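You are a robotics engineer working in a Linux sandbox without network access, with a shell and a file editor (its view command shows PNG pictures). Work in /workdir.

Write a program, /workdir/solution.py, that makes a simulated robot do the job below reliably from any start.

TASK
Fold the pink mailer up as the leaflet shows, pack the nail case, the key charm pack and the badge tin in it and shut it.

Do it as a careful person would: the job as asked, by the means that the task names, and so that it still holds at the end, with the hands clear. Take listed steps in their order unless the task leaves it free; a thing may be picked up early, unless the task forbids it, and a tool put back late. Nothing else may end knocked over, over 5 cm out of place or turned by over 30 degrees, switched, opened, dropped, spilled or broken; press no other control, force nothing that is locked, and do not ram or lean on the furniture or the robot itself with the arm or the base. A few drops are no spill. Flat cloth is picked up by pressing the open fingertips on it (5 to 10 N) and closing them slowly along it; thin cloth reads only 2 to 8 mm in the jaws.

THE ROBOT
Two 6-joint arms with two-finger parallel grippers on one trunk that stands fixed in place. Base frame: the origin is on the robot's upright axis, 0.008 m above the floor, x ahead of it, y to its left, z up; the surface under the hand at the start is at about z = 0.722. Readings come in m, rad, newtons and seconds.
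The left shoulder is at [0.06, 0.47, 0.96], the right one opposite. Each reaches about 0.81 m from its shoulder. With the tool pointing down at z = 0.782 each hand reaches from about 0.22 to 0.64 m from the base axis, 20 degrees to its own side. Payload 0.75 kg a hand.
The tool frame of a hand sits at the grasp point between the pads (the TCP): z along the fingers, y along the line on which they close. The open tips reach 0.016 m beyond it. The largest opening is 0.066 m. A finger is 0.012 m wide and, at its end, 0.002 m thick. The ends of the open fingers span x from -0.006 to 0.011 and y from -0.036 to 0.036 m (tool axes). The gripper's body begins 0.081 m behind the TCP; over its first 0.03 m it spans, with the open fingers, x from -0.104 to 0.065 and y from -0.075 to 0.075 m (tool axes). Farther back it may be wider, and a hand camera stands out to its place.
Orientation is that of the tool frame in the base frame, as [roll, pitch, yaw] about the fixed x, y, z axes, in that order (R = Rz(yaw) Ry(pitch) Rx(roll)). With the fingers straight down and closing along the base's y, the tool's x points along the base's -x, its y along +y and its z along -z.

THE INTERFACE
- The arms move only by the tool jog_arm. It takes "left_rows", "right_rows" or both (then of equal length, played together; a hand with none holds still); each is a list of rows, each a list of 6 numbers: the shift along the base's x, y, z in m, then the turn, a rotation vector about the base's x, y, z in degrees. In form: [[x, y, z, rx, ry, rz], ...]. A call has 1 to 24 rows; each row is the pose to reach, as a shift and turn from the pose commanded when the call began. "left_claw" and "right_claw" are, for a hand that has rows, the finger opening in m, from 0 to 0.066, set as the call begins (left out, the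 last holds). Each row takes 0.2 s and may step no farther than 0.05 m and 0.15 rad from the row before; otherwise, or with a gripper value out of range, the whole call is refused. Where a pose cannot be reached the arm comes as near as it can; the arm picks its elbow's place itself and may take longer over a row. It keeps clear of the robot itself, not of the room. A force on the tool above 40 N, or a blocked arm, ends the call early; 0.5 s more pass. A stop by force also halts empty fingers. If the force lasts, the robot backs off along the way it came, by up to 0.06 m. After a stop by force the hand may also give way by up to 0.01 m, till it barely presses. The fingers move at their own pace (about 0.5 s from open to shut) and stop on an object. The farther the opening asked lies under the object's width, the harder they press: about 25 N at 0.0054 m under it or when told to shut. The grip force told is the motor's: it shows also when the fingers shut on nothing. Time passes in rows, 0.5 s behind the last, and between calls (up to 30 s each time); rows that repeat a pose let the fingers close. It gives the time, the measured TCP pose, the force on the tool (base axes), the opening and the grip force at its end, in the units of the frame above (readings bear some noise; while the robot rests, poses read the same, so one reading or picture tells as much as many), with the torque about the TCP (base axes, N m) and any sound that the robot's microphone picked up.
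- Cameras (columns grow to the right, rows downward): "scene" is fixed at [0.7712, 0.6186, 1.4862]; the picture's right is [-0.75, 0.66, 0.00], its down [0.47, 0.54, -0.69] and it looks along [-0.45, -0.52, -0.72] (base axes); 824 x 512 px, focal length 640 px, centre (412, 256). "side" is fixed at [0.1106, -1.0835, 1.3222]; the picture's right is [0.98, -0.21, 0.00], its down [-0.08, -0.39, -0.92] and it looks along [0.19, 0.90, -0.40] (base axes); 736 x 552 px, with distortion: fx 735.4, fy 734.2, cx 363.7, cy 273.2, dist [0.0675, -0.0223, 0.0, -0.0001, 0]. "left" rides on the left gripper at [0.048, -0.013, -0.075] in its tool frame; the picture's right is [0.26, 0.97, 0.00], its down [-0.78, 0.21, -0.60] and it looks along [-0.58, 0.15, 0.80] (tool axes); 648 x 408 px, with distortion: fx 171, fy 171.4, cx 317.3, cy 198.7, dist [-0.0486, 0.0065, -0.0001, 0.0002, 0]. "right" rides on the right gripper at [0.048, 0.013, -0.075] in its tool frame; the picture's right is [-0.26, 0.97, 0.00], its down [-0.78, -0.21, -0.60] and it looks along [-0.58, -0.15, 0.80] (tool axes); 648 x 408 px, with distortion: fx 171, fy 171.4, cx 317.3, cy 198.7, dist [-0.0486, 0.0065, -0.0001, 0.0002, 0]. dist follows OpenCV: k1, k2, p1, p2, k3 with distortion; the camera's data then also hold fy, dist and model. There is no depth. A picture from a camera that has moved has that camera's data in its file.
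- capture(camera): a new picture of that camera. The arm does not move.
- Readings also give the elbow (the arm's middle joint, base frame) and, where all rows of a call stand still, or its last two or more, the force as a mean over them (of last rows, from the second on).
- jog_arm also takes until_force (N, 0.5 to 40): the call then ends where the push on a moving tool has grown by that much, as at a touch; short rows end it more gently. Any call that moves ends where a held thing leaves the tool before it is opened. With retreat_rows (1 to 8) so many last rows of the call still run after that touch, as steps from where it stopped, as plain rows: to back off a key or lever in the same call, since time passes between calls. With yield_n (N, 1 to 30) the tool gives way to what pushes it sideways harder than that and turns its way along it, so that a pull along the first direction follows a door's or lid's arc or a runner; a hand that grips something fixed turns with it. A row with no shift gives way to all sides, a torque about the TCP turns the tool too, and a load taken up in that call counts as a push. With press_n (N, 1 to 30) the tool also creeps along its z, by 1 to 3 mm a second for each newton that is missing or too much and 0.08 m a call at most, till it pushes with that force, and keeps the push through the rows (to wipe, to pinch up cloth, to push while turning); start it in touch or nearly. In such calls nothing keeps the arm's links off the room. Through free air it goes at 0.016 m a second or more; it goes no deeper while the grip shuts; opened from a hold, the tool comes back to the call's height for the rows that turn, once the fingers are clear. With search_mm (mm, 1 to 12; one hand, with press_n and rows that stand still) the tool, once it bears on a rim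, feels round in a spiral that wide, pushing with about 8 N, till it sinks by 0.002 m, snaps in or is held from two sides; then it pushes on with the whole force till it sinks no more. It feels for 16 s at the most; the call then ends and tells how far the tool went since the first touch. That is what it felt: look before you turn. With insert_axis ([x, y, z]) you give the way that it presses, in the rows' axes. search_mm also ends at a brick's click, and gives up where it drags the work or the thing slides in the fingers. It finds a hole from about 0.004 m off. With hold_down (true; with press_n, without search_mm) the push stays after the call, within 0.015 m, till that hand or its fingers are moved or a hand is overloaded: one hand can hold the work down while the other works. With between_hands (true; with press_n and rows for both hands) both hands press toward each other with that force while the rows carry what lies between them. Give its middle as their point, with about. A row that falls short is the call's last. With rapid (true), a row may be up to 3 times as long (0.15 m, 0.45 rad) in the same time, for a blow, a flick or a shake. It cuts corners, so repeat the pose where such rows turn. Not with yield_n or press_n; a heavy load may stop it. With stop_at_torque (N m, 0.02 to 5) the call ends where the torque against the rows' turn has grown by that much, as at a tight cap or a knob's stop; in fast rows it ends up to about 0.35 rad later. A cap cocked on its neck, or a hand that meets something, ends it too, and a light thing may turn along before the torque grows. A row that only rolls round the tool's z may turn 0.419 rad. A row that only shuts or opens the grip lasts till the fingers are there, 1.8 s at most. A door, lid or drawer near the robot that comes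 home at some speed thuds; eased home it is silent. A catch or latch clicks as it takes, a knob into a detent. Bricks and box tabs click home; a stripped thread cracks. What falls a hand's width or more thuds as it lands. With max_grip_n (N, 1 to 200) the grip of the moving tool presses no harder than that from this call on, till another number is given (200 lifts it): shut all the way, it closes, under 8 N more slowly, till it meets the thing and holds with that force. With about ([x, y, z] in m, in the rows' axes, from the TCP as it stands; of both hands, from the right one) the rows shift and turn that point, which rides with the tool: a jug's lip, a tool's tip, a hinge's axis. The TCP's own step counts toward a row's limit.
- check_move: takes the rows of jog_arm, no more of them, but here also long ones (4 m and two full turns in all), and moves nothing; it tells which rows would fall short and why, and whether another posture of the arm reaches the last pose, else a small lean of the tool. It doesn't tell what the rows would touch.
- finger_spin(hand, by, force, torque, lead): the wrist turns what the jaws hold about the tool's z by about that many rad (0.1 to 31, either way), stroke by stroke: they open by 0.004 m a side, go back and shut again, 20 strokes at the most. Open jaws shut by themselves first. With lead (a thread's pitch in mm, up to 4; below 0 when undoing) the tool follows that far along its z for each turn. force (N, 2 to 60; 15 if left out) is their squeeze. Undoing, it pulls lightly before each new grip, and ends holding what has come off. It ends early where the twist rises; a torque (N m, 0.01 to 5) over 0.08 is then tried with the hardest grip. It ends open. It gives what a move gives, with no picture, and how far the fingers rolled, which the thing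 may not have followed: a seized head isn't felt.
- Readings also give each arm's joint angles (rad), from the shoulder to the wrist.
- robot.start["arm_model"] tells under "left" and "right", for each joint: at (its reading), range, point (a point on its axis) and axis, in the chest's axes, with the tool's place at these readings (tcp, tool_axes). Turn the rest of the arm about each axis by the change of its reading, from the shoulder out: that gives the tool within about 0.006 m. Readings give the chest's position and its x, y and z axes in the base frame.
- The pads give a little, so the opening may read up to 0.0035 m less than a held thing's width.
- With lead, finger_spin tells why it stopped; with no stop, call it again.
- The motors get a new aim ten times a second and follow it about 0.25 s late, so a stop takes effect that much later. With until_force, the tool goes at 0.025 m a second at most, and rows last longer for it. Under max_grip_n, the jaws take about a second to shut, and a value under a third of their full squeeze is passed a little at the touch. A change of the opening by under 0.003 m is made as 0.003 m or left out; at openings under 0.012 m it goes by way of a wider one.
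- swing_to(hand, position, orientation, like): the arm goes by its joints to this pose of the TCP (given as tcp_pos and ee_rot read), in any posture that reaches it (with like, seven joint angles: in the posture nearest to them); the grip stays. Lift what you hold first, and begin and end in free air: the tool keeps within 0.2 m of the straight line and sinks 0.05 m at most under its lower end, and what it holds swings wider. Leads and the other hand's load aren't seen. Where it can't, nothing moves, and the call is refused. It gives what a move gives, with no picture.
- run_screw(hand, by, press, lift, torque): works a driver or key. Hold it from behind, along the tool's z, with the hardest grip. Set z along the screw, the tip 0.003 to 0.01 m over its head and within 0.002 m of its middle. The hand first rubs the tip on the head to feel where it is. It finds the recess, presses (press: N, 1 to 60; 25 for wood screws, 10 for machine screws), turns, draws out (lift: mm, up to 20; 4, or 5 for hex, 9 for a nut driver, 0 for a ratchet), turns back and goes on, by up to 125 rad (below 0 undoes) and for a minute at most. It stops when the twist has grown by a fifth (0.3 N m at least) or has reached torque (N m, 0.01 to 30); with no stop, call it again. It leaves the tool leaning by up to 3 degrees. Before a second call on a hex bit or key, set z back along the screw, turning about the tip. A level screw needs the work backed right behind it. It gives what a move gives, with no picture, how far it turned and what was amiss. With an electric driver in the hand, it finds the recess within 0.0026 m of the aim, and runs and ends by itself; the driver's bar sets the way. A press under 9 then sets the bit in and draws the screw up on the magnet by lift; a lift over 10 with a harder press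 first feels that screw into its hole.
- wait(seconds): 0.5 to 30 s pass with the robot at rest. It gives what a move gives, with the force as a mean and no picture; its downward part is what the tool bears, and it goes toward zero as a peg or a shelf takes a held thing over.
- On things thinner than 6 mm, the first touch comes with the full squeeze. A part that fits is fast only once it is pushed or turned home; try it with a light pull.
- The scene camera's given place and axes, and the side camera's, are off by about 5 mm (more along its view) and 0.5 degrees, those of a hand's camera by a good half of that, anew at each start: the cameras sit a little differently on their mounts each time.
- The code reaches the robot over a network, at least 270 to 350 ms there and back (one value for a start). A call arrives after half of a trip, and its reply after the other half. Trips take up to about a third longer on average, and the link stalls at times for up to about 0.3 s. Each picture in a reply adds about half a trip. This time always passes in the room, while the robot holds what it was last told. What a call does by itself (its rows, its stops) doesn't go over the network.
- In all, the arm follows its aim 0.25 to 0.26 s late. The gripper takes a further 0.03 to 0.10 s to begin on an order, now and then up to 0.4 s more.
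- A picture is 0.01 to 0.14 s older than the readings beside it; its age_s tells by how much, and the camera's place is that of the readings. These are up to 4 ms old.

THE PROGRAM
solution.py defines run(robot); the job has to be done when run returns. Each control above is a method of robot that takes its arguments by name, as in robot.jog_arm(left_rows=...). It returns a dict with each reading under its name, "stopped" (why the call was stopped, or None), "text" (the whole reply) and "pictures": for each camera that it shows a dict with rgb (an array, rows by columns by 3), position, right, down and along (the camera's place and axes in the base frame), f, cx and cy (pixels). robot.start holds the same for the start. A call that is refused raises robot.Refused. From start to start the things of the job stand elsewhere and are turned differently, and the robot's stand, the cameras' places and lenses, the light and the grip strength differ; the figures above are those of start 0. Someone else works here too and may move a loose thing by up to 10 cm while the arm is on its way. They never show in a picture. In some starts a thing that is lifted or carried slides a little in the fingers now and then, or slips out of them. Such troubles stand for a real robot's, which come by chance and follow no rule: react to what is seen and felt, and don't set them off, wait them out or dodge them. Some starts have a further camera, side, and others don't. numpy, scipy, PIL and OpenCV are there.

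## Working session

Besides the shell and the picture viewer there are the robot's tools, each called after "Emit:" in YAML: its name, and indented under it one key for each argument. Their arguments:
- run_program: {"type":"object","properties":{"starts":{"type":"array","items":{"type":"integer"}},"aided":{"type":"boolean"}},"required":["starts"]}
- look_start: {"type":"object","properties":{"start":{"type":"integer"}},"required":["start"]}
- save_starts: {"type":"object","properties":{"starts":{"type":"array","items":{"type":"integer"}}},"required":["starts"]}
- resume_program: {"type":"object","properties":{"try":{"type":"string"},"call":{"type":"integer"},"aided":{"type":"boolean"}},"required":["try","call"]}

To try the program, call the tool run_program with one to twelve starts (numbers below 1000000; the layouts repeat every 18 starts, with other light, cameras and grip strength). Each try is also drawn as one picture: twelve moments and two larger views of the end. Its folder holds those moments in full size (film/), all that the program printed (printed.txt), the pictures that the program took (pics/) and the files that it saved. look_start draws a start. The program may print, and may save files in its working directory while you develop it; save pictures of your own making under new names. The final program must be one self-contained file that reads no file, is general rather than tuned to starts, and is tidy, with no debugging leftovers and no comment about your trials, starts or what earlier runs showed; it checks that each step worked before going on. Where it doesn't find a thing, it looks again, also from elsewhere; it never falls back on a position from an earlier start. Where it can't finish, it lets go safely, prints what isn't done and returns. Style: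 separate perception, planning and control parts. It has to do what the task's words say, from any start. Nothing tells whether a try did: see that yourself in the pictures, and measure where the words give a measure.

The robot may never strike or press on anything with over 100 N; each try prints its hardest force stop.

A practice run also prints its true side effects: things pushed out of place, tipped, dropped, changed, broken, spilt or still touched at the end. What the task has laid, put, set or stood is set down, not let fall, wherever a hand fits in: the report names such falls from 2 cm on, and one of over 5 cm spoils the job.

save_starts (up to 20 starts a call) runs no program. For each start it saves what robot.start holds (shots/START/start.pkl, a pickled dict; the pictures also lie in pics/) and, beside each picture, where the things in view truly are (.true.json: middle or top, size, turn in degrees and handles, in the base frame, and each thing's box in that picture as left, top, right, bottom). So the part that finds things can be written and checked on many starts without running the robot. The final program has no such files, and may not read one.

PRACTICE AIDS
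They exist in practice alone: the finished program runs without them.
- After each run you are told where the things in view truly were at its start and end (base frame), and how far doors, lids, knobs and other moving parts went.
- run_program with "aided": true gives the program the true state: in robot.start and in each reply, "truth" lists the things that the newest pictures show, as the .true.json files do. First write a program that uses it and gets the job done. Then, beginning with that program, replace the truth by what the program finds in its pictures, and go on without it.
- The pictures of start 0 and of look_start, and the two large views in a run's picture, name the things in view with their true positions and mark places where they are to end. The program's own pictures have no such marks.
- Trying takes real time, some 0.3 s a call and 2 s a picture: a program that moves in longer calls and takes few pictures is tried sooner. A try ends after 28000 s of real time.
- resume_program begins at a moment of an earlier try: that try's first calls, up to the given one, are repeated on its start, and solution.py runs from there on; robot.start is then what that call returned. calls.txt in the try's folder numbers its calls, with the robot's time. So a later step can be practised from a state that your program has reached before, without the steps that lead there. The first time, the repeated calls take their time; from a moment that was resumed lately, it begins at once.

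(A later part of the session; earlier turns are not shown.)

```bash
cd /workdir && ls src dev && wc -l src/* && cat dev/build.sh
```

```text
dev:
a1.py
a2.py
a3.py
a4.py
a5.py
a6.py
build.sh
cl.py
cmdest.py
d1.py
d2.py
devlib.py
dry.py
e1.py
e10.py
e11.py
e12.py
e13.py
e14.py
e15.py
e16.py
e17.py
e18.py
e2.py
e20.py
e21.py
e22.py
e23.py
e3.py
e4.py
e5.py
e6.py
e7.py
e8.py
e9.py
ed.py
flatfit.py
geo.py
handview.py
kin.py
lg.py
lib0.py
ll.py
mont.py
o
ortho.py
ortho2.py
pf.py
pre.py
s
s1.py
showlog.py
sim.py
survey.py
tipfit.py
tr.py
votes.py

src:
10_kin.py
20_model.py
30_control.py
40_vision.py
50_plan.py
60_job.py
  120 src/10_kin.py
  123 src/20_model.py
  262 src/30_control.py
  473 src/40_vision.py
  260 src/50_plan.py
  798 src/60_job.py
 2036 total
#!/bin/bash
# build.sh [experiment.py [checkpoint.pkl]]
cd /workdir
cat src/*.py > solution.py
if [ -n "$1" ]; then cat dev/devlib.py $1 >> solution.py; fi
if [ -n "$2" ]; then echo "STATE='$(base64 -w0 $2)'" >> solution.py; fi
python3 -m py_compile solution.py
```

```bash
cd /workdir && cat src/60_job.py | head -520
```

```text
# ----------------------------------------------------------------------------
# Control: finding, holding and moving the mailer and the things
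# ----------------------------------------------------------------------------

OTHER = {"left": "right", "right": "left"}
TABLE_GUESS = 0.728


def require(condition, complaint):
    if not condition:
        raise Trouble(complaint)


class Bench:
    """What the robot knows of the work, and the handling that all steps share."""

    def __init__(self, rig):
        self.rig = rig
        self.frame = self.flat_station = None
        self.height = TABLE_GUESS
        self.folds = dict.fromkeys(CREASES, 0.0)
        self.pink = {}
        self.table = {}
        self.nearest = {}
        self.packed = {}
        self.holder = None
        self.load = None

    def side(self, hand):
        return Side(self.frame, hand)

    def station(self, hand, x, y, heading):
        """A place on the table, given for the left hand's work and mirrored for the right one's."""
        return Frame((x, y * SIDE[hand], self.height), heading * SIDE[hand])

    def rest_pose(self, hand, ahead=-25):
        side = Side(Frame(self.frame.origin, np.clip(self.frame.heading, -8, 8)), hand)
        return side.pose((ahead, 195, 235), leaning(8), U)

    def mark(self, label):
        pass

    def look(self, camera):
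        view = self.rig.look(camera)
        view.table, view.pink = self.table[camera], self.pink[camera]
        return view

    def survey(self, hand, spans=None, ahead=-25):
        """Looks from the hand's own side where the mailer is and how its flaps stand."""
        rig = self.rig
        for _ in range(3):
            rig.travel({hand: self.rest_pose(hand, ahead)}, {hand: OPEN}, dwell=1)
            if rig[hand].adrift:
                rig.anchor(hand)
            fit = follow_mailer(self.look(hand), self.frame, self.folds, spans or {})
            self.mark(fit)
            require(fit.support > 100 and fit.agreement > 0.68, "the mailer does not look as it should")
            jump = self.frame.distance(fit.frame)
            self.frame, self.folds = Frame(np.r_[fit.frame.origin[:2], self.height], fit.frame.heading), fit.folds
            if jump < 40:
                return

    def trim(self, hand):
        """Corrects the mailer's place for a hand that is close to its work; gives the picture."""
        view = self.look(hand)
        fit = fit_mailer(view, self.frame, self.folds, {}, self.rig[hand].pose[0], [self.frame], ((), (8, 4)))
        self.mark(fit)
        require(fit.support > 25 and fit.agreement > 0.6 and self.frame.distance(fit.frame) < 30, "the mailer has moved")
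        self.frame = fit.frame
        return view

    def spot(self, view, name, floor=0):
        score, thing = find_thing(view, name, self.height + floor * MM)
        return thing if score > 0.24 else None

    def approach(self, hand, pose, claw, back=0, up=0):
        """Comes from the hand's own side to a pose that lies back and up from the given one."""
        near = backed_off(pose, back, up)
        over = (np.r_[near[0][:2], max(near[0][2], self.height + 0.1)], pose[1])
        if self.rig[hand].adrift:
            self.rig.anchor(hand)
        self.rig.travel({hand: [(self.rest_pose(hand)[0], pose[1]), over, near]}, {hand: claw}, dwell=1)

    def leave(self, hand, back=0, up=0, claw=None):
        """Lets go and goes back to the hand's own side."""
        arm = self.rig[hand]
        if arm.push.any():
            self.rig.press({hand: 0})
        if claw is not None:
            self.rig.claw(hand, claw)
        near = backed_off(arm.aimed, back, up)
        over = (np.r_[near[0][:2], max(near[0][2], self.height + 0.1)], near[1])
        self.rig.move({hand: [near, over, (self.rest_pose(hand)[0], near[1])]})

    def pinch(self, hand, what, widths=(0.8, 5)):
        self.rig.claw(hand, 0)
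        self.mark(what + " gripped")
        self.feel(hand, what, widths)

    def feel(self, hand, what, widths=(0.8, 14)):
        require(widths[0] < self.rig[hand].width < widths[1], f"the {what} is not in the {hand} hand's fingers")

    def hold_down(self, hand, pose, width=OPEN, force=18):
        """Sets the fingertips on the flat card and keeps pressing."""
        self.approach(hand, pose, width, back=50)
        self.rig.move({hand: backed_off(pose, up=6)})
        self.rig.move({hand: pose}, 0.02)
        self.rig.press({hand: force})

    def slide(self, goal, hands=HANDS):
        """Takes the mailer along to a new place with the hands that hold it."""
        frames = self.frame.way_to(goal)
        self.rig.move({hand: carried(self.rig[hand].aimed, self.frame, frames) for hand in hands}, 0.05, 0.3)
        self.frame = goal

    def lean_for(self, hand, path, width):
        """Sets the fingertips on the card to drag it; an arm that draws in loses some of its push, so it gets more."""
        outward = unit(path[-1][0] - path[0][0])[:2] @ unit((path[0][0] - shoulder(hand))[:2])
        self.hold_down(hand, path[0], width, 14 - 7 * outward)

    def drag(self, goal):
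        """Drags the flat blank to the goal's place with one hand's fingertips."""
        goal = Frame(goal.origin, self.frame.heading)
        frames = [self.frame] + self.frame.way_to(goal)

        def path(hand, turn):
            touch = self.side(hand).pose((20, 0, CARD + 1.5) + rz(turn) @ V * 30, rz(turn) @ leaning(22), rz(turn) @ U)
            return carried(touch, self.frame, frames)

        hand, turn = max(itertools.product(HANDS, range(-180, 180, 15)),
                         key=lambda way: min(map(self.rig[way[0]].ease, path(*way))))
        self.lean_for(hand, path(hand, turn), OPEN)
        self.slide(goal, [hand])
        self.leave(hand, up=40)
        self.survey(hand)

    def turn(self, goal):
        """Turns and shifts the mailer toward the goal, with both hands' fingertips on its flat side flaps."""
        by = goal.heading - self.frame.heading
        by = np.clip(by + np.clip(by, -4, 4), -48, 48)
        frames = [self.frame] + self.frame.way_to(Frame(goal.origin, self.frame.heading + by))
        across = rz(-self.frame.heading - by / 2) @ V * (125 if abs(self.frame.heading) < 50 else 105)
        paths = {hand: [flat_press(Side(Frame(frame.world(across * SIDE[hand]), 0), hand), 0, 0, 33) for frame in frames]
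                 for hand in HANDS}
        for hand, path in paths.items():
            self.lean_for(hand, path, 0)
        self.rig.move(paths, 0.04)
        self.frame = frames[-1]
        for hand in HANDS:
            self.leave(hand, up=40)
        self.survey("left")

    def bring(self, goal, within=20):
        """Brings the mailer within so many mm of a place, while its side flaps still lie flat."""
        for _ in range(5):
            if self.frame.distance(goal) < within:
                return
            far = np.linalg.norm(self.frame.local(goal.origin)) > 50
            (self.drag if far and self.folds["back"] < 15 else self.turn)(goal)
        require(self.frame.distance(goal) < 30, "the mailer does not follow the fingers")

    def hold(self, hand, station):
        """Takes the mailer by a standing wall, slides it to the station and keeps it down."""
        self.release()
        self.survey(hand)
        rig, side = self.rig, self.side(hand)
        rolled = all(self.folds[own + " top"] > 72 for own in HANDS)
        if not rolled:
            grip, widths = front_wall_grip(side, self.folds["front"]), (0.8, 6)
        elif rig[hand].ease(side.shifted(ridge_grip(side), (-4, 0, -4))) > 0:
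            grip, widths = ridge_grip(side), (6, 13)
        else:
            grip, widths = front_wall_grip(side, 90, 36, 3), (0.8, 6)
        self.approach(hand, grip, 34, back=15, up=27)
        rig.move({hand: grip}, 0.06)
        self.pinch(hand, "wall", widths)
        self.holder = hand, {"back": 15, "up": 35} if rolled else {"back": 50}
        if not rolled:
            self.folds["front"] = 90
            rig.move({hand: front_wall_grip(side, 90)}, 0.03)
        if self.frame.distance(station) > 6:
            self.slide(station, [hand])
        rig.press({hand: 8})

    def release(self):
        """Takes the hand off that holds the mailer."""
        if self.holder:
            (hand, way), self.holder = self.holder, None
            self.leave(hand, claw=30, **way)
            self.survey(hand)

    def steady_for(self, hand, spans=None):
        """Has the other hand hold the mailer, and this one look where it then lies."""
        other = OTHER[hand]
        if not (self.holder and self.holder[0] == other and self.rig[other].width > 0.8):
            self.hold(other, self.station(hand, 0.395, 0.005, 0 if self.packed else 3))
        self.survey(hand, spans)

    def set_down(self, grip, opening):
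        """Lowers the thing in the fingers till it stands, and lets go."""
        rig, (hand, name, _) = self.rig, self.load
        rig.move({hand: grip}, 0.03, dwell=1)
        self.mark("lowered " + name)
        rig.move({}, claws={hand: THINGS[name][1] + opening}, max_grip_n=200, dwell=3)
        self.load = None
        rig.move({hand: [backed_off(grip, 20), backed_off(grip, 75)]}, 0.06)

    def put_back(self):
        """Returns a thing that is still in the fingers to where it was taken."""
        (hand, name, grip), rig = self.load, self.rig
        self.feel(hand, name, (THINGS[name][1] - 6, OPEN - 3))
        place, tool = rig[hand].aimed
        height = max(place[2], grip[0][2] + (0.08 if self.folds["back"] > 45 else 0.03))
        rig.travel({hand: [(np.r_[place[:2], height], tool), (np.r_[grip[0][:2], height], grip[1]),
                           backed_off(grip, 14)]}, speed=0.12, holding=True)
        self.set_down(grip, 8)

    def let_go(self):
        """Frees both hands, wherever they are, and takes them back to their sides."""
        rig = self.rig
        if self.load:
            with contextlib.suppress(Trouble):
                self.put_back()
        for hand in sorted(HANDS, key=lambda hand: rig[hand].push.any()):
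            with contextlib.suppress(Trouble):
                rig.press({hand: 0})
                rig.claw(hand, max(rig[hand].width + 6, 28), max_grip_n=200)
            if abs(rig[hand].pose[0] - self.rest_pose(hand)[0]).max() > 0.03:
                for back, up in ((45, 15), (25, 25)):
                    with contextlib.suppress(Trouble):
                        rig.move({hand: backed_off(rig[hand].aimed, back, up)}, 0.08)
            with contextlib.suppress(Trouble):
                self.leave(hand)
            with contextlib.suppress(Trouble):
                rig.bend_wrist(hand, 1)
                rig.travel({hand: self.rest_pose(hand)})
                rig.anchor(hand)
        self.holder = self.load = None


class Opening(Bench):
    """The steps on the flat blank."""

    def find_mailer(self):
        """Takes the hands aside and finds the flat blank in the pictures of all cameras."""
        rig = self.rig
        if not self.table:
            for name, picture in rig.robot.start["pictures"].items():
                self.table[name] = table_tint(View(picture, name), self.height)
                self.pink[name] = self.table[name] + PINK_OVER_TABLE
        for hand in HANDS:
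            rig.anchor(hand)
        for y in (0.3, 0.18, 0.38):
            rig.travel({hand: (np.array([0.33, SIDE[hand] * y, 0.98]), DOWN) for hand in HANDS}, dwell=1)
            score, frame = find_blank([self.look(camera) for camera in self.table], self.height)
            if score > 0.6:
                self.frame = frame
                rig.travel({hand: (np.array([0.33, SIDE[hand] * 0.36, 0.98]), DOWN) for hand in HANDS})
                return
        raise Trouble("the flat mailer is nowhere in sight")

    def calibrate(self, count=None):
        """Finds each arm's joint offsets and the blank's true place from pictures of its outline."""
        rig, fits, mounts = self.rig, [], dict.fromkeys(HANDS, (np.zeros(6), np.eye(6), 0))
        self.find_mailer()
        start = self.frame
        for hand in HANDS:
            side = Side(self.station(hand, 0.33, 0, 0), hand)
            for place, out, ahead, turn in CALIBRATION_VIEWS[:count]:
                rig.travel({hand: side.pose(place, leaning(out, ahead), rz(turn) @ V)}, {hand: OPEN}, dwell=2)
                view = self.look(hand)
                mounts[hand] = max(mounts[hand], fit_mount(view, rig[hand].width), key=lambda mount: mount[2])
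                view.place, view.axes = carried((view.place, view.axes), self.frame, [start])[0]
                information, support = fit_camera_to_blank(view, start)
                if support > 60:
                    fits.append((view, information))
                    found, self.frame, errors = solve_calibration(fits, mounts, start)
                    for arm, own in zip(rig.arms.values(), found):
                        arm.offset, arm.mount = own
            tints = [card_tint(view, start) for view, _ in fits if view.name == hand]
            rig.travel({hand: side.pose((0, 300, 235), leaning(8), U)})
            require(len(tints) >= 3, f"the {hand} camera does not make out the mailer's outline")
            self.pink[hand] = np.median(tints, axis=0)
        self.mark(f"calibrated {np.sort(errors)[[len(errors) // 2, -3, -2, -1]]} of {len(errors)}")
        require(np.percentile(errors, 75) < 9, "the pictures of the mailer do not agree")
        self.height = self.frame.origin[2]
        # The folding begins before the robot, but not much nearer to the table's edge than the blank first lay.
        ahead = self.flat_station.origin[0] if self.flat_station else np.clip(self.frame.origin[0] - 0.08, 0.325, 0.34)
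        self.flat_station = self.station("left", ahead, 0.01, 0)

    def square_blank(self):
        """Brings the flat blank before the robot, with its lid pointing away."""
        self.survey(HANDS[int(self.frame.origin[1] < 0)])
        self.bring(self.flat_station)


class Folding(Bench):
    """The steps that fold the tray."""

    def lever(self, hand, name, crease, outward, length, jaw, roll, goal, lean=0):
        """Turns a flat flap up by pinching it from its crease to its cut edge, till it rests at the goal angle."""
        rig, arm = self.rig, self.rig[hand]
        wide = min(OPEN, length + 6)

        def grip(width, turn):
            return lever(self.side(hand), crease - outward[:2] * min(rest / 3, 3), outward, jaw, width, turn, lean=lean)

        rest = max(0, self.folds[name])
        self.approach(hand, grip(wide, 0), wide, up=25)
        for _ in range(4):
            rest = max(0, self.folds[name])
            self.trim(hand)
            rig.move({hand: backed_off(grip(wide, 0), up=5)}, 0.05)
            rig.move({hand: grip(wide, 0)}, 0.02)
            rig.press({hand: 18})
            span = length * cos(rest) - 1
            rig.move({hand: grip(span, 0.5)}, 0.005, claws={hand: 0}, max_grip_n=10, dwell=6)
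            self.mark("pry C")
            for turn in np.linspace(0, roll, 5)[1:]:
                if arm.joints(grip(span, turn)) is None or arm.width < span - 9:
                    break
                rig.move({hand: grip(span, turn)}, turn_speed=0.25)
                self.mark(f"pry {turn:.0f}")
                if arm.width > span - 9:
                    self.folds[name] = max(rest, rest_angle(rest + turn) - 2)
            arm.push = np.zeros(3)
            rig.move({hand: backed_off(arm.aimed, up=4)}, 0.01, claws={hand: wide}, max_grip_n=200, dwell=1)
            rig.move({hand: [backed_off(arm.aimed, up=15), backed_off(grip(wide, 0), up=45)]})
            if self.folds[name] >= goal:
                return
        raise Trouble(f"the {name} flap would not lift")

    def grip_back_ear(self):
        """Brings the left hand's lower fingertip under the back ear's edge and pinches the ear."""
        rig, wall = self.rig, self.folds["back"]
        rig.bend_wrist("left", -1)
        side = self.side("left")
        if wall < 15:
            path = [back_ear_grip(side, 0, ear, radius, 15) for ear, radius in ((2, 68), (2, 49), (15, 44), (28, 32))]
        else:
            path = [back_ear_grip(side, wall, max(0, self.folds["left back ear"]), radius, 4) for radius in (70, 40, 25)]
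        rig.travel({"left": [backed_off(path[0], 40, 50), backed_off(path[0], up=10)]}, {"left": 30})
        rig.move({"left": path + [back_ear_grip(side, wall)]}, 0.04)
        self.pinch("left", "back ear")

    def raise_back_wall(self):
        """Takes the back wall by its ear and bends it far over, so that it springs back to upright."""
        rig, spans = self.rig, {"back": (0, 110), "left back ear": (-30, 60)}
        self.survey("left", spans)
        if self.folds["back"] < 15 and self.folds["left back ear"] < 13:
            self.bring(self.flat_station, 30)
            self.lever("left", "left back ear", (84, EAR_V), V, 54.5, V, 44, 14, lean=-18)
            self.leave("left")
        low, station = self.folds["back"] < 60, self.station("left", 0.427, 0, 4)
        self.hold_down("right", flat_press(self.side("right"), *((0, 60) if low else (5, 178))))
        self.survey("left", spans)
        require(self.folds["back"] >= 15 or self.folds["left back ear"] > 9, "the back ear did not lift")
        self.grip_back_ear()

        def turn(wall):
            rig.move({"left": [back_ear_grip(self.side("left"), a) for a in np.linspace(self.folds["back"], wall, 9)[1:]]},
                     turn_speed=0.4)
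            self.folds["back"] = wall
            self.feel("left", "back ear")

        if low:
            turn(65)
            rig.press({"right": 5})
            self.slide(station)
            self.leave("right", back=70)
            self.hold_down("right", flat_press(self.side("right"), 5, 178))
        turn(110)
        turn(166)
        rig.wait(25)
        turn(83)
        rig.claw("left", 30)
        rig.move({"left": backed_off(rig["left"].aimed, 90, 20)})
        rig.bend_wrist("left", 1)
        self.leave("right", back=50)
        self.survey("left", {**spans, "right back ear": (-30, 10)})
        require(self.folds["back"] > 74, "the back wall does not stay up")

    def raise_front_wall(self):
        """Lifts the front wall's edge and pushes the wall far over, so that it springs back to nearly upright."""
        rig, spans = self.rig, {"front": (0, 110)}
        self.survey("right", spans)
        self.bring(self.station("left", 0.419, 0, 0))
        if self.folds["front"] < 11:
            self.lever("right", "front", (-BASE_U, 50), -U, WALL, U, 32, 11)
        self.hold_down("right", flat_press(self.side("right"), 24, 115, 42), width=0)
        rest = self.folds["front"] - 1

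        def push(wall, inward=0):
            side = self.side("left")
            return side.shifted(front_wall_push(side, wall), U * inward)

        self.approach("left", push(rest, -14), 56, up=25)
        self.trim("left")
        rig.move({"left": [push(rest, -14), push(rest, 3)] + [push(a, 3) for a in range(30, 61, 10) if a > rest]}, 0.04)
        rig.move({"left": [push(a) for a in np.linspace(70, 163, 9)]}, 0.06, dwell=5)
        self.mark("front 168")
        rig.move({"left": [push(a) for a in np.linspace(150, 70, 7)]}, 0.08)
        self.leave("left", up=40)
        self.leave("right", back=50)
        self.survey("left", spans)
        require(self.folds["front"] > 62, "the front wall does not stay up")

    def start_side(self, hand):
        """Lifts a side flap's edge off the table, so that it can be pinched later."""
        name = hand + " inner"
        self.survey(hand, {name: (0, 40)})
        if self.folds[name] < 14:
            self.lever(hand, name, (-10, INNER_V), V, 60.6, -V, 44, 16)
            self.survey(hand, {name: (0, 40)})
        require(self.folds[name] > 12, "the side flap's edge did not lift")

    def fold_ear(self, hand, wall):
        """Pushes an ear in and pinches it against its wall, so that it stays square to it."""
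        name, side = f"{hand} {wall} ear", self.side(hand)
        angles = np.linspace(min(self.folds[name], -6) - 22, 105, 11)
        path = [ear_push(side, wall, np.interp(a, (0, 50), (self.folds[wall], 84)), a) for a in angles]
        self.approach(hand, path[0], 46, back=45)
        self.rig.move({hand: path}, 0.08)
        upright = 87 if wall == "back" else self.folds[wall]
        for width, angle in ((32, upright - 6), (19, upright - 4), (9, upright), (22, upright)):
            self.rig.move({hand: ear_pinch(side, wall, angle, width)}, 0.06, claws={hand: width})
        wide = ear_pinch(side, wall, upright, 42)
        self.rig.move({hand: [wide, backed_off(wide, 100 if wall == "back" else 55)]}, 0.08, claws={hand: 46})
        self.folds[name] = rest_angle(168)

    def fold_ears(self, hand):
        self.steady_for(hand)
        for wall in ENDS:
            self.fold_ear(hand, wall)
        spans = {f"{hand} {wall} ear": (-20, 100) for wall in ENDS}
        self.survey(hand, spans, ahead=5)
        require(all(self.folds[name] > 65 for name in spans), "an ear does not stay folded in")

    def curl_side(self, hand):
        """Lifts a side flap and bends its upper creases, so that it stays curled toward the tray."""
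        rig, side, outer = self.rig, self.side(hand), self.folds[hand + " outer"]
        if outer < 10:
            grip = side_wall_grip(side, 0, 20)
            start = side.shifted(grip, (0, 30, 14))
        else:
            grip = side_wall_grip(side, outer, outer + 20)
            start = backed_off(grip, 33)
        self.approach(hand, start, 28, up=20)
        rig.move({hand: [start, grip]}, 0.06)
        self.pinch(hand, "side flap", (0.8, 14))
        states = (14, 42), (30, 52), (45, 62), (60, 70), (72, 76), (84, 80)
        rig.move({hand: [side_wall_grip(side, *state) for state in states if state[0] > outer]}, 0.07)
        self.feel(hand, "side flap")
        rig.claw(hand, 30)

        def press(*states, **options):
            rig.move({hand: [side_wall_press(side, state[:3], state[3]) for state in states]}, 0.06, **options)

        press((80, 0, 15, 46), (84, 0, 15, 17), claws={hand: 60})
        press((90, 10, 15, 17), (90, 40, 15, 17), (90, 65, 15, 17))
        press((90, 85, 32, 17))
        self.folds.update(side_folds(49, 34, 22, hand))
        press((90, 60, 17, 20), (75, 45, 17, 35), (60, 42, 17, 45), (42, 40, 17, 50))
        rig.move({hand: backed_off(rig[hand].aimed, 40)})
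        self.survey(hand, {hand + " outer": (0, 70)})
        require(self.folds[hand + " outer"] > 30, "the side flap does not stay curled")

    def lock_side(self, hand):
        """Rolls the curled side flap over the ears, squeezes it flat and pushes its tabs into their slots."""
        rig, side = self.rig, self.side(hand)

        def roll(*states):
            poses, widths = zip(*(side_wall_roll(side, state) for state in states))
            rig.move({hand: list(poses)}, 0.06, claws={hand: widths[-1]})

        curl = [0, self.folds[hand + " top"] - 5, self.folds[hand + " inner"] - 8]
        states = np.maximum(curl, [(30, 40, 15), (45, 45, 17), (65, 48, 18), (82, 52, 20), (89, 60, 26), (90, 65, 33)])
        self.approach(hand, side_wall_roll(side, states[0])[0], OPEN)
        roll(*states[1:])
        self.folds.update(side_folds(47, 62, 54, hand))
        for top, inner in ((70, 48), (72, 64), (72, 79), (70, 93)):
            roll((90, top, inner))
        # Rocking the shut jaws lifts the tabs over the base where they catch on it.
        for leans in ((-9, -9, -9, -5, -1), (3, 5, -3, -11, -5), (3, 7, -3, -12, -5)):
            rig.move({hand: [side_wall_squeeze(side, lean) for lean in leans]}, 0.04, 0.2, claws={hand: 0}, dwell=3)
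            self.mark("squeezed")
            if rig[hand].width < 13:
                break
        rig.move({hand: side_wall_squeeze(side, -5)}, 0.04, claws={hand: 0}, max_grip_n=9, dwell=1)
        rig.press({hand: 22})
        flat = rig[hand].width < 14
        self.mark("dragged down")
        rig.press({hand: 0})
        rig.claw(hand, 34, max_grip_n=200)
        ridge = side.pose((-12, BASE_V - 5, WALL + CARD), leaning(0, -5), -V)
        rig.move({hand: backed_off(ridge, up=14)})
        if flat:
            rig.claw(hand, 0)
            rig.move({hand: ridge}, 0.03)
            rig.press({hand: 15})
            self.folds.update(side_folds(*LOCKED, hand))
        self.leave(hand, up=60)

    def roll_side(self, hand):
        """Both tabs must be heard to click; a wall that stands after a second go is locked as well."""
        outer = hand + " outer"
        self.steady_for(hand, {outer: (0, 92)})
        again, clicks = self.folds[hand + " top"] > 52, self.rig.clicks
        if self.folds[hand + " top"] < 22:
            self.curl_side(hand)
        self.lock_side(hand)
        self.survey(hand, {outer: (0, 92)})
        locked = self.folds[outer] > 55 if self.rig.clicks - clicks >= 2 else again and self.folds[outer] > 70
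        self.folds.update(side_folds(*LOCKED if locked else (self.folds[outer], 62, 54), hand))
        require(locked, "the side wall's tabs did not take")


class Packing(Bench):
    """The steps that move the things."""
```

```bash
cd /workdir && sed -n 520,800p src/60_job.py
```

```text
    def overlook(self, hand, lookout=LOOKOUTS[0]):
        self.rig.travel({hand: thing_grip(self.station(hand, *lookout, 40), 250)}, {hand: OPEN}, dwell=1)
        return self.look(hand)

    def seek(self, name):
        """Looks for a thing on the table, from one place after another: (the hand on its side, its frame)."""
        for lookout in LOOKOUTS:
            for hand in sorted(HANDS, key=lambda hand: hand != self.nearest.get(name)):
                thing = self.spot(self.overlook(hand, lookout), name) or self.spot(self.look("scene"), name)
                if lookout != LOOKOUTS[0]:
                    self.overlook(hand)
                if thing:
                    self.nearest[name] = HANDS[int(thing.origin[1] < 0)]
                    return self.nearest[name], thing
        raise Trouble(f"the {name} is nowhere in sight")

    def facing(self, hand, name, thing, slants):
        """The thing's frame, turned to the side from which the hand takes it best, and the hand's slant."""
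        length, width, _ = THINGS[name]

        def merit(way):
            frame, (lean, tip) = way
            poses = [thing_grip(frame, height, (lean, tip)) for height in (7, 45, 100)]
            ease = min(0.3, *map(self.rig[hand].ease, poses))
            if self.folds["back"] > 45:
                ease = min(ease, *(clearance(self.frame, pose, width + 8) / 40 for pose in poses))
            return ease and ease + (ease > 0) * (3 - abs(tip) / 10 + 0.03 * (cos(frame.heading) + cos(3 * lean - 45)))

        turns = range(0, 360, 15 if length == width else 180)
        best = max(((thing.moved((0, 0, 0), turn), slant) for turn in turns for slant in slants), key=merit)
        return best if merit(best) > 0 else None

    def home_in(self, hand, name, thing, slants):
        """Comes down over a thing on the table, looking at it again on the way; gives its frame and the hand's slant."""
        height = 100
        for _ in range(7):
            way = self.facing(hand, name, thing, slants)
            require(way, f"the {name} lies where the {hand} hand cannot take it")
            if not height:
                return way
            self.rig.travel({hand: thing_grip(way[0], height, way[1])}, {hand: OPEN}, dwell=1)
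            seen = self.spot(self.look(hand), name)
            require(seen, f"the {name} is gone from its place")
            off = np.linalg.norm(thing.local(seen.origin))
            thing, height = seen, 100 if off > 30 else 45 if off > 6 or height > 45 else 0
        raise Trouble(f"the {name} does not lie still")

    def pick(self, hand, name, thing, slant, opening=12):
        """Takes a thing across its short side and lifts it a little."""
        rig, width = self.rig, THINGS[name][1]
        grip = thing_grip(thing, GRIP_HEIGHTS[name], slant)
        rig.move({hand: [backed_off(grip, up=23), grip]}, 0.05, claws={hand: width + opening}, dwell=1)
        rig.move({}, claws={hand: 0}, max_grip_n=14, dwell=5)
        self.feel(hand, name, (width - 5, width + 3))
        self.load = hand, name, grip
        rig.move({hand: backed_off(grip, up=10)}, 0.04, holding=True)
        self.feel(hand, name, (width - 5, width + 3))

    def park(self, hand, name, thing, frames):
        """Sets a thing down on bare table beside the work."""
        rig, view = self.rig, self.overlook(hand)
        radius, height = thing_radius(name), GRIP_HEIGHTS[name]
        room = free_radius(view, self.station(hand, 0.42, 0.37, 0).origin, thing.origin, radius + 12)
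        others = [self.spot(view, other) for other in THINGS if other != name]
        places = [place for place in (self.station(hand, x, y, 0) for x, y in PARKING)
                  if not in_the_way(name, place.origin - V * SIDE[hand] * 0.008, frames)
                  and all(np.linalg.norm(place.local(other.origin)) > 105 for other in others if other)]
        require(places, f"there is no room to put the {name} aside")
        thing, slant = self.home_in(hand, name, thing, ANY_SLANT)

        def merit(place):
            ease = min(rig[hand].ease(thing_grip(place, z, own)) for z in (7, 100) for own in {slant, PACKING_SLANT})
            return min(room(place.origin), radius + 35) + 200 * min(ease, 0.25) - place.distance(thing) / 20

        place = max((place.moved((0, 0, 0), thing.heading + turn) for place in places for turn in range(-90, 91, 45)),
                    key=merit)
        self.pick(hand, name, thing, slant)
        rig.travel({hand: [thing_grip(frame, height + z, slant) for frame, z in ((thing, 28), (place, 28), (place, 12))]},
                   speed=0.15, holding=True)
        self.set_down(thing_grip(place, height, slant), 12)

    def clear_table(self):
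        """Puts aside the things that lie where the blank is to be moved and folded."""
        goal = self.flat_station
        halfway = Frame(goal.origin, self.frame.heading)
        frames = self.frame.way_to(halfway) + halfway.way_to(goal)
        for name in THINGS:
            hand, thing = self.seek(name)
            if in_the_way(name, thing.origin, frames):
                self.park(hand, name, thing, frames)
                require(not in_the_way(name, self.seek(name)[1].origin, frames), f"the {name} is still in the way")

    def over_tray(self, v, height):
        return thing_grip(self.frame.moved((-20, v, height)))

    def inspect(self, hand):
        """Looks into the tray and notes where the things lie in it, in its own frame."""
        self.rig.move({hand: self.over_tray(0, 105)}, claws={hand: OPEN}, dwell=1)
        self.packed = things_in_tray(self.trim(hand), self.frame)

    def leave_tray(self, hand):
        self.rig.move({hand: self.over_tray(195 * SIDE[hand], 170)})

    def fetch(self, name):
        """Takes a thing from the table and brings it low to the tray's side; gives the hand and its way on."""
        hand, thing = self.seek(name)
        if not self.facing(hand, name, thing, ANY_SLANT) and np.linalg.norm(self.frame.local(thing.origin)) < 230:
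            self.hold(OTHER[hand], self.station(OTHER[hand], 0.395, 0.08, 0))
            self.release()
            raise Trouble(f"the {name} lay too close to the mailer")
        if not self.facing(hand, name, thing, [PACKING_SLANT]):
            self.park(hand, name, thing, [self.frame])
            hand, thing = self.seek(name)
        self.pick(hand, name, *self.home_in(hand, name, thing, [PACKING_SLANT]))
        self.rig.travel({hand: [backed_off(self.load[2], up=28), self.over_tray(215 * SIDE[hand], 28)]}, speed=0.12,
                        holding=True)
        outline = Outline(self.look(hand), self.frame.origin)
        self.mark(f"beside {outline.agreement(self.frame, self.folds):.2f}")
        require(outline.agreement(self.frame, self.folds) > 0.6, "the mailer has moved")
        return hand, [self.over_tray(v, 76) for v in (160 * SIDE[hand], BERTHS[name] / 2)]

    def take_up(self, hand, name):
        """Takes up a thing that lies amiss in the tray; gives the hand's way on, or None if it doesn't fit in there."""
        lying = self.packed[name]
        way = self.facing(hand, name, self.frame.moved(lying.origin / MM, lying.heading), TRAY_SLANTS)
        if not way:
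            return None
        self.rig.move({hand: thing_grip(way[0], 90, way[1])}, claws={hand: THINGS[name][1] + 7})
        self.pick(hand, name, *way, opening=7)
        return [backed_off(self.load[2], up=30)]

    def pack(self, name):
        rig, hand = self.rig, self.nearest[name]
        self.release()
        self.survey(hand)
        rig.travel({hand: self.over_tray(195 * SIDE[hand], 170)})
        self.inspect(hand)
        if name in self.packed:
            path = self.take_up(hand, name)
        else:
            self.leave_tray(hand)
            hand, path = self.fetch(name)
        if path:
            grip = berth_grip(self.frame, name, self.packed)
            rig.move({hand: path + [backed_off(grip, 45), backed_off(grip, 14)]}, 0.12, holding=True)
            self.set_down(grip, 4)
            self.inspect(hand)
        self.leave_tray(hand)
        require(name in self.packed, f"the {name} is not in the mailer")
        require(not path or lies_clear(name, self.packed[name]), f"the {name} does not lie clear of the lid's flaps")


class Closing(Bench):
    """The steps on the lid."""

    def bend_tuck(self, hand):
        rig, side, rest = self.rig, self.side(hand), self.folds["tuck"]
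        grip = tuck_grip(side, rest)
        rig.travel({hand: [side.shifted(grip, (-20, 130, 20)), side.shifted(grip, V * 45)]}, {hand: 40})
        rig.move({hand: grip}, 0.06)
        self.pinch(hand, "tuck")
        for angles in ((rest, 55), (55, 114), (114, 55)):
            rig.move({hand: [tuck_grip(side, a) for a in np.linspace(*angles, 7)[1:]]}, turn_speed=0.4)
        self.folds["tuck"] = rest_angle(112)
        rig.claw(hand, 30)
        rig.move({hand: side.shifted(rig[hand].aimed, V * 110)})

    def fold_wing(self, hand):
        """Pushes a wing in and pinches it against the lid, so that it stays square to it."""
        rig, side = self.rig, self.side(hand)
        path = [wing_push(side, a) for a in np.linspace(-25, 105, 11)]
        rig.travel({hand: [side.shifted(path[0], (-60, 80, 30)), backed_off(path[0], 45)]}, {hand: 46})
        rig.move({hand: path}, 0.08)
        for width in (32, 19, 9, 22):
            rig.move({hand: wing_pinch(side, width)}, 0.06, claws={hand: width})
        wide = wing_pinch(side, 42)
        rig.move({hand: [wide, backed_off(wide, 100)]}, 0.08, claws={hand: 46})
        self.folds[hand + " wing"] = rest_angle(168)

    def fold_lid_flaps(self, hand):
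        wing = hand + " wing"
        spans = {"tuck": (0, 90), wing: (0, 100)}
        self.steady_for(hand, spans)
        if self.folds["tuck"] < 25:
            self.bend_tuck(hand)
        self.fold_wing(hand)
        self.survey(hand, spans)
        require(self.folds["tuck"] >= 25 and self.folds[wing] > 66, "the lid's flaps do not stay bent")

    def lift_lid(self, hand):
        """Opens a lid again that has come down with its tuck outside."""
        side = self.side(hand)
        path = [tuck_lift(side, lid, self.folds["tuck"]) for lid in np.linspace(self.folds["lid"], -12, 9)]
        self.approach(hand, path[0], 0, back=55)
        self.rig.move({hand: path + path[-2:-6:-1] + [side.shifted(path[-5], V * 110)]}, 0.08)
        self.folds["lid"] = 25

    def shut_lid(self, hand):
        """Leads the tuck in behind the front wall with one fingertip while the other one brings the lid down."""
        rig, side, lid = self.rig, self.side(hand), self.folds["lid"] + self.folds["back"] - 90
        states = [(lid, self.folds["tuck"], 6, 26), (4, 82, 8, 21), (8, 97, 8, 19), (18, 104, 4, 7), (30, 111, 0, 0),
                  (42, 118, -10, 0), (53, 123, -20, 0), (62, 123, -28, 0), (69, 116, -32, 0)]
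        guides = [tuck_guide(side, max(lid, state[0]), *state[1:]) for state in states]
        pose, width = guides[0]
        rig.travel({hand: [side.shifted(pose, (-20, 120, 40)), backed_off(pose, up=35)]}, {hand: width})
        for pose, width in guides:
            rig.move({hand: pose}, 0.05, 0.3, claws={hand: width})
            self.mark("lid guided")
        for state in ((74, -15, 53), (78, -8, 60), (90, 0, OPEN)):
            rig.move({hand: lid_push(side, *state)}, 0.03, 0.3, claws={hand: state[2]})
        rig.press({hand: 10})
        ajar = (rig[hand].pose[0] - rig[hand].aimed[0])[2] / MM
        self.mark(f"pressed, ajar {ajar:.1f}")
        rig.press({hand: 0})
        rig.move({hand: backed_off(rig[hand].aimed, up=25)}, 0.02)
        self.folds.update(lid=90, tuck=90)
        self.leave(hand, up=30)
        require(ajar < 7, "the lid does not go right down")

    def shut(self):
        hand, spans = "left", {"lid": (0, 92), "tuck": (30, 100)}
        self.release()
        self.survey(hand, spans)
        if self.folds["lid"] < 15:
            self.hold(hand, self.station(hand, 0.385, 0.06, 0))
            self.release()
        elif self.folds["lid"] > 40:
            require(self.folds["tuck"] < 75, "something in the mailer keeps the lid ajar")
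            self.lift_lid(hand)
            self.survey(hand, spans)
        self.shut_lid(hand)
        self.survey(hand, spans)
        require(self.folds["lid"] > 80, "the lid does not stay shut")


# ----------------------------------------------------------------------------
# The job
# ----------------------------------------------------------------------------

class Job(Opening, Folding, Packing, Closing):

    def steps(self):
        """The whole job, in the leaflet's order: (what it does, method, arguments)."""
        return [("find the mailer", self.calibrate, 5),
                ("make room for it", self.clear_table),
                ("lay it square", self.square_blank),
                ("measure the arms against it", self.calibrate),
                ("see that it still lies square", self.square_blank),
                ("raise the back wall", self.raise_back_wall),
                ("raise the front wall", self.raise_front_wall),
                *((f"lift the {hand} side's edge", self.start_side, hand) for hand in HANDS),
                *((f"fold the {hand} ears in", self.fold_ears, hand) for hand in HANDS),
                *((f"roll the {hand} side over and lock it", self.roll_side, hand) for hand in HANDS[::-1]),
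                *((f"pack the {name}", self.pack, name) for name in THINGS),
                *((f"bend the lid's {hand} flaps", self.fold_lid_flaps, hand) for hand in HANDS),
                ("shut the lid", self.shut)]

    def attempt(self, what, step, *arguments):
        """Tries a step, letting go and beginning it anew after each trouble; gives whether it worked."""
        for _ in range(4):
            try:
                step(*arguments)
                return True
            except Trouble as trouble:
                print(f"Could not {what}: {trouble}.")
                if self.frame:
                    self.let_go()
        return False


def run(robot):
    job = Job(Rig(robot))
    steps = job.steps()
    for number, step in enumerate(steps):
        if not job.attempt(*step):
            print("Not done: " + "; ".join(what for what, *_ in steps[number:]) + ".")
            return
    print("The mailer is folded, packed and shut.")
```

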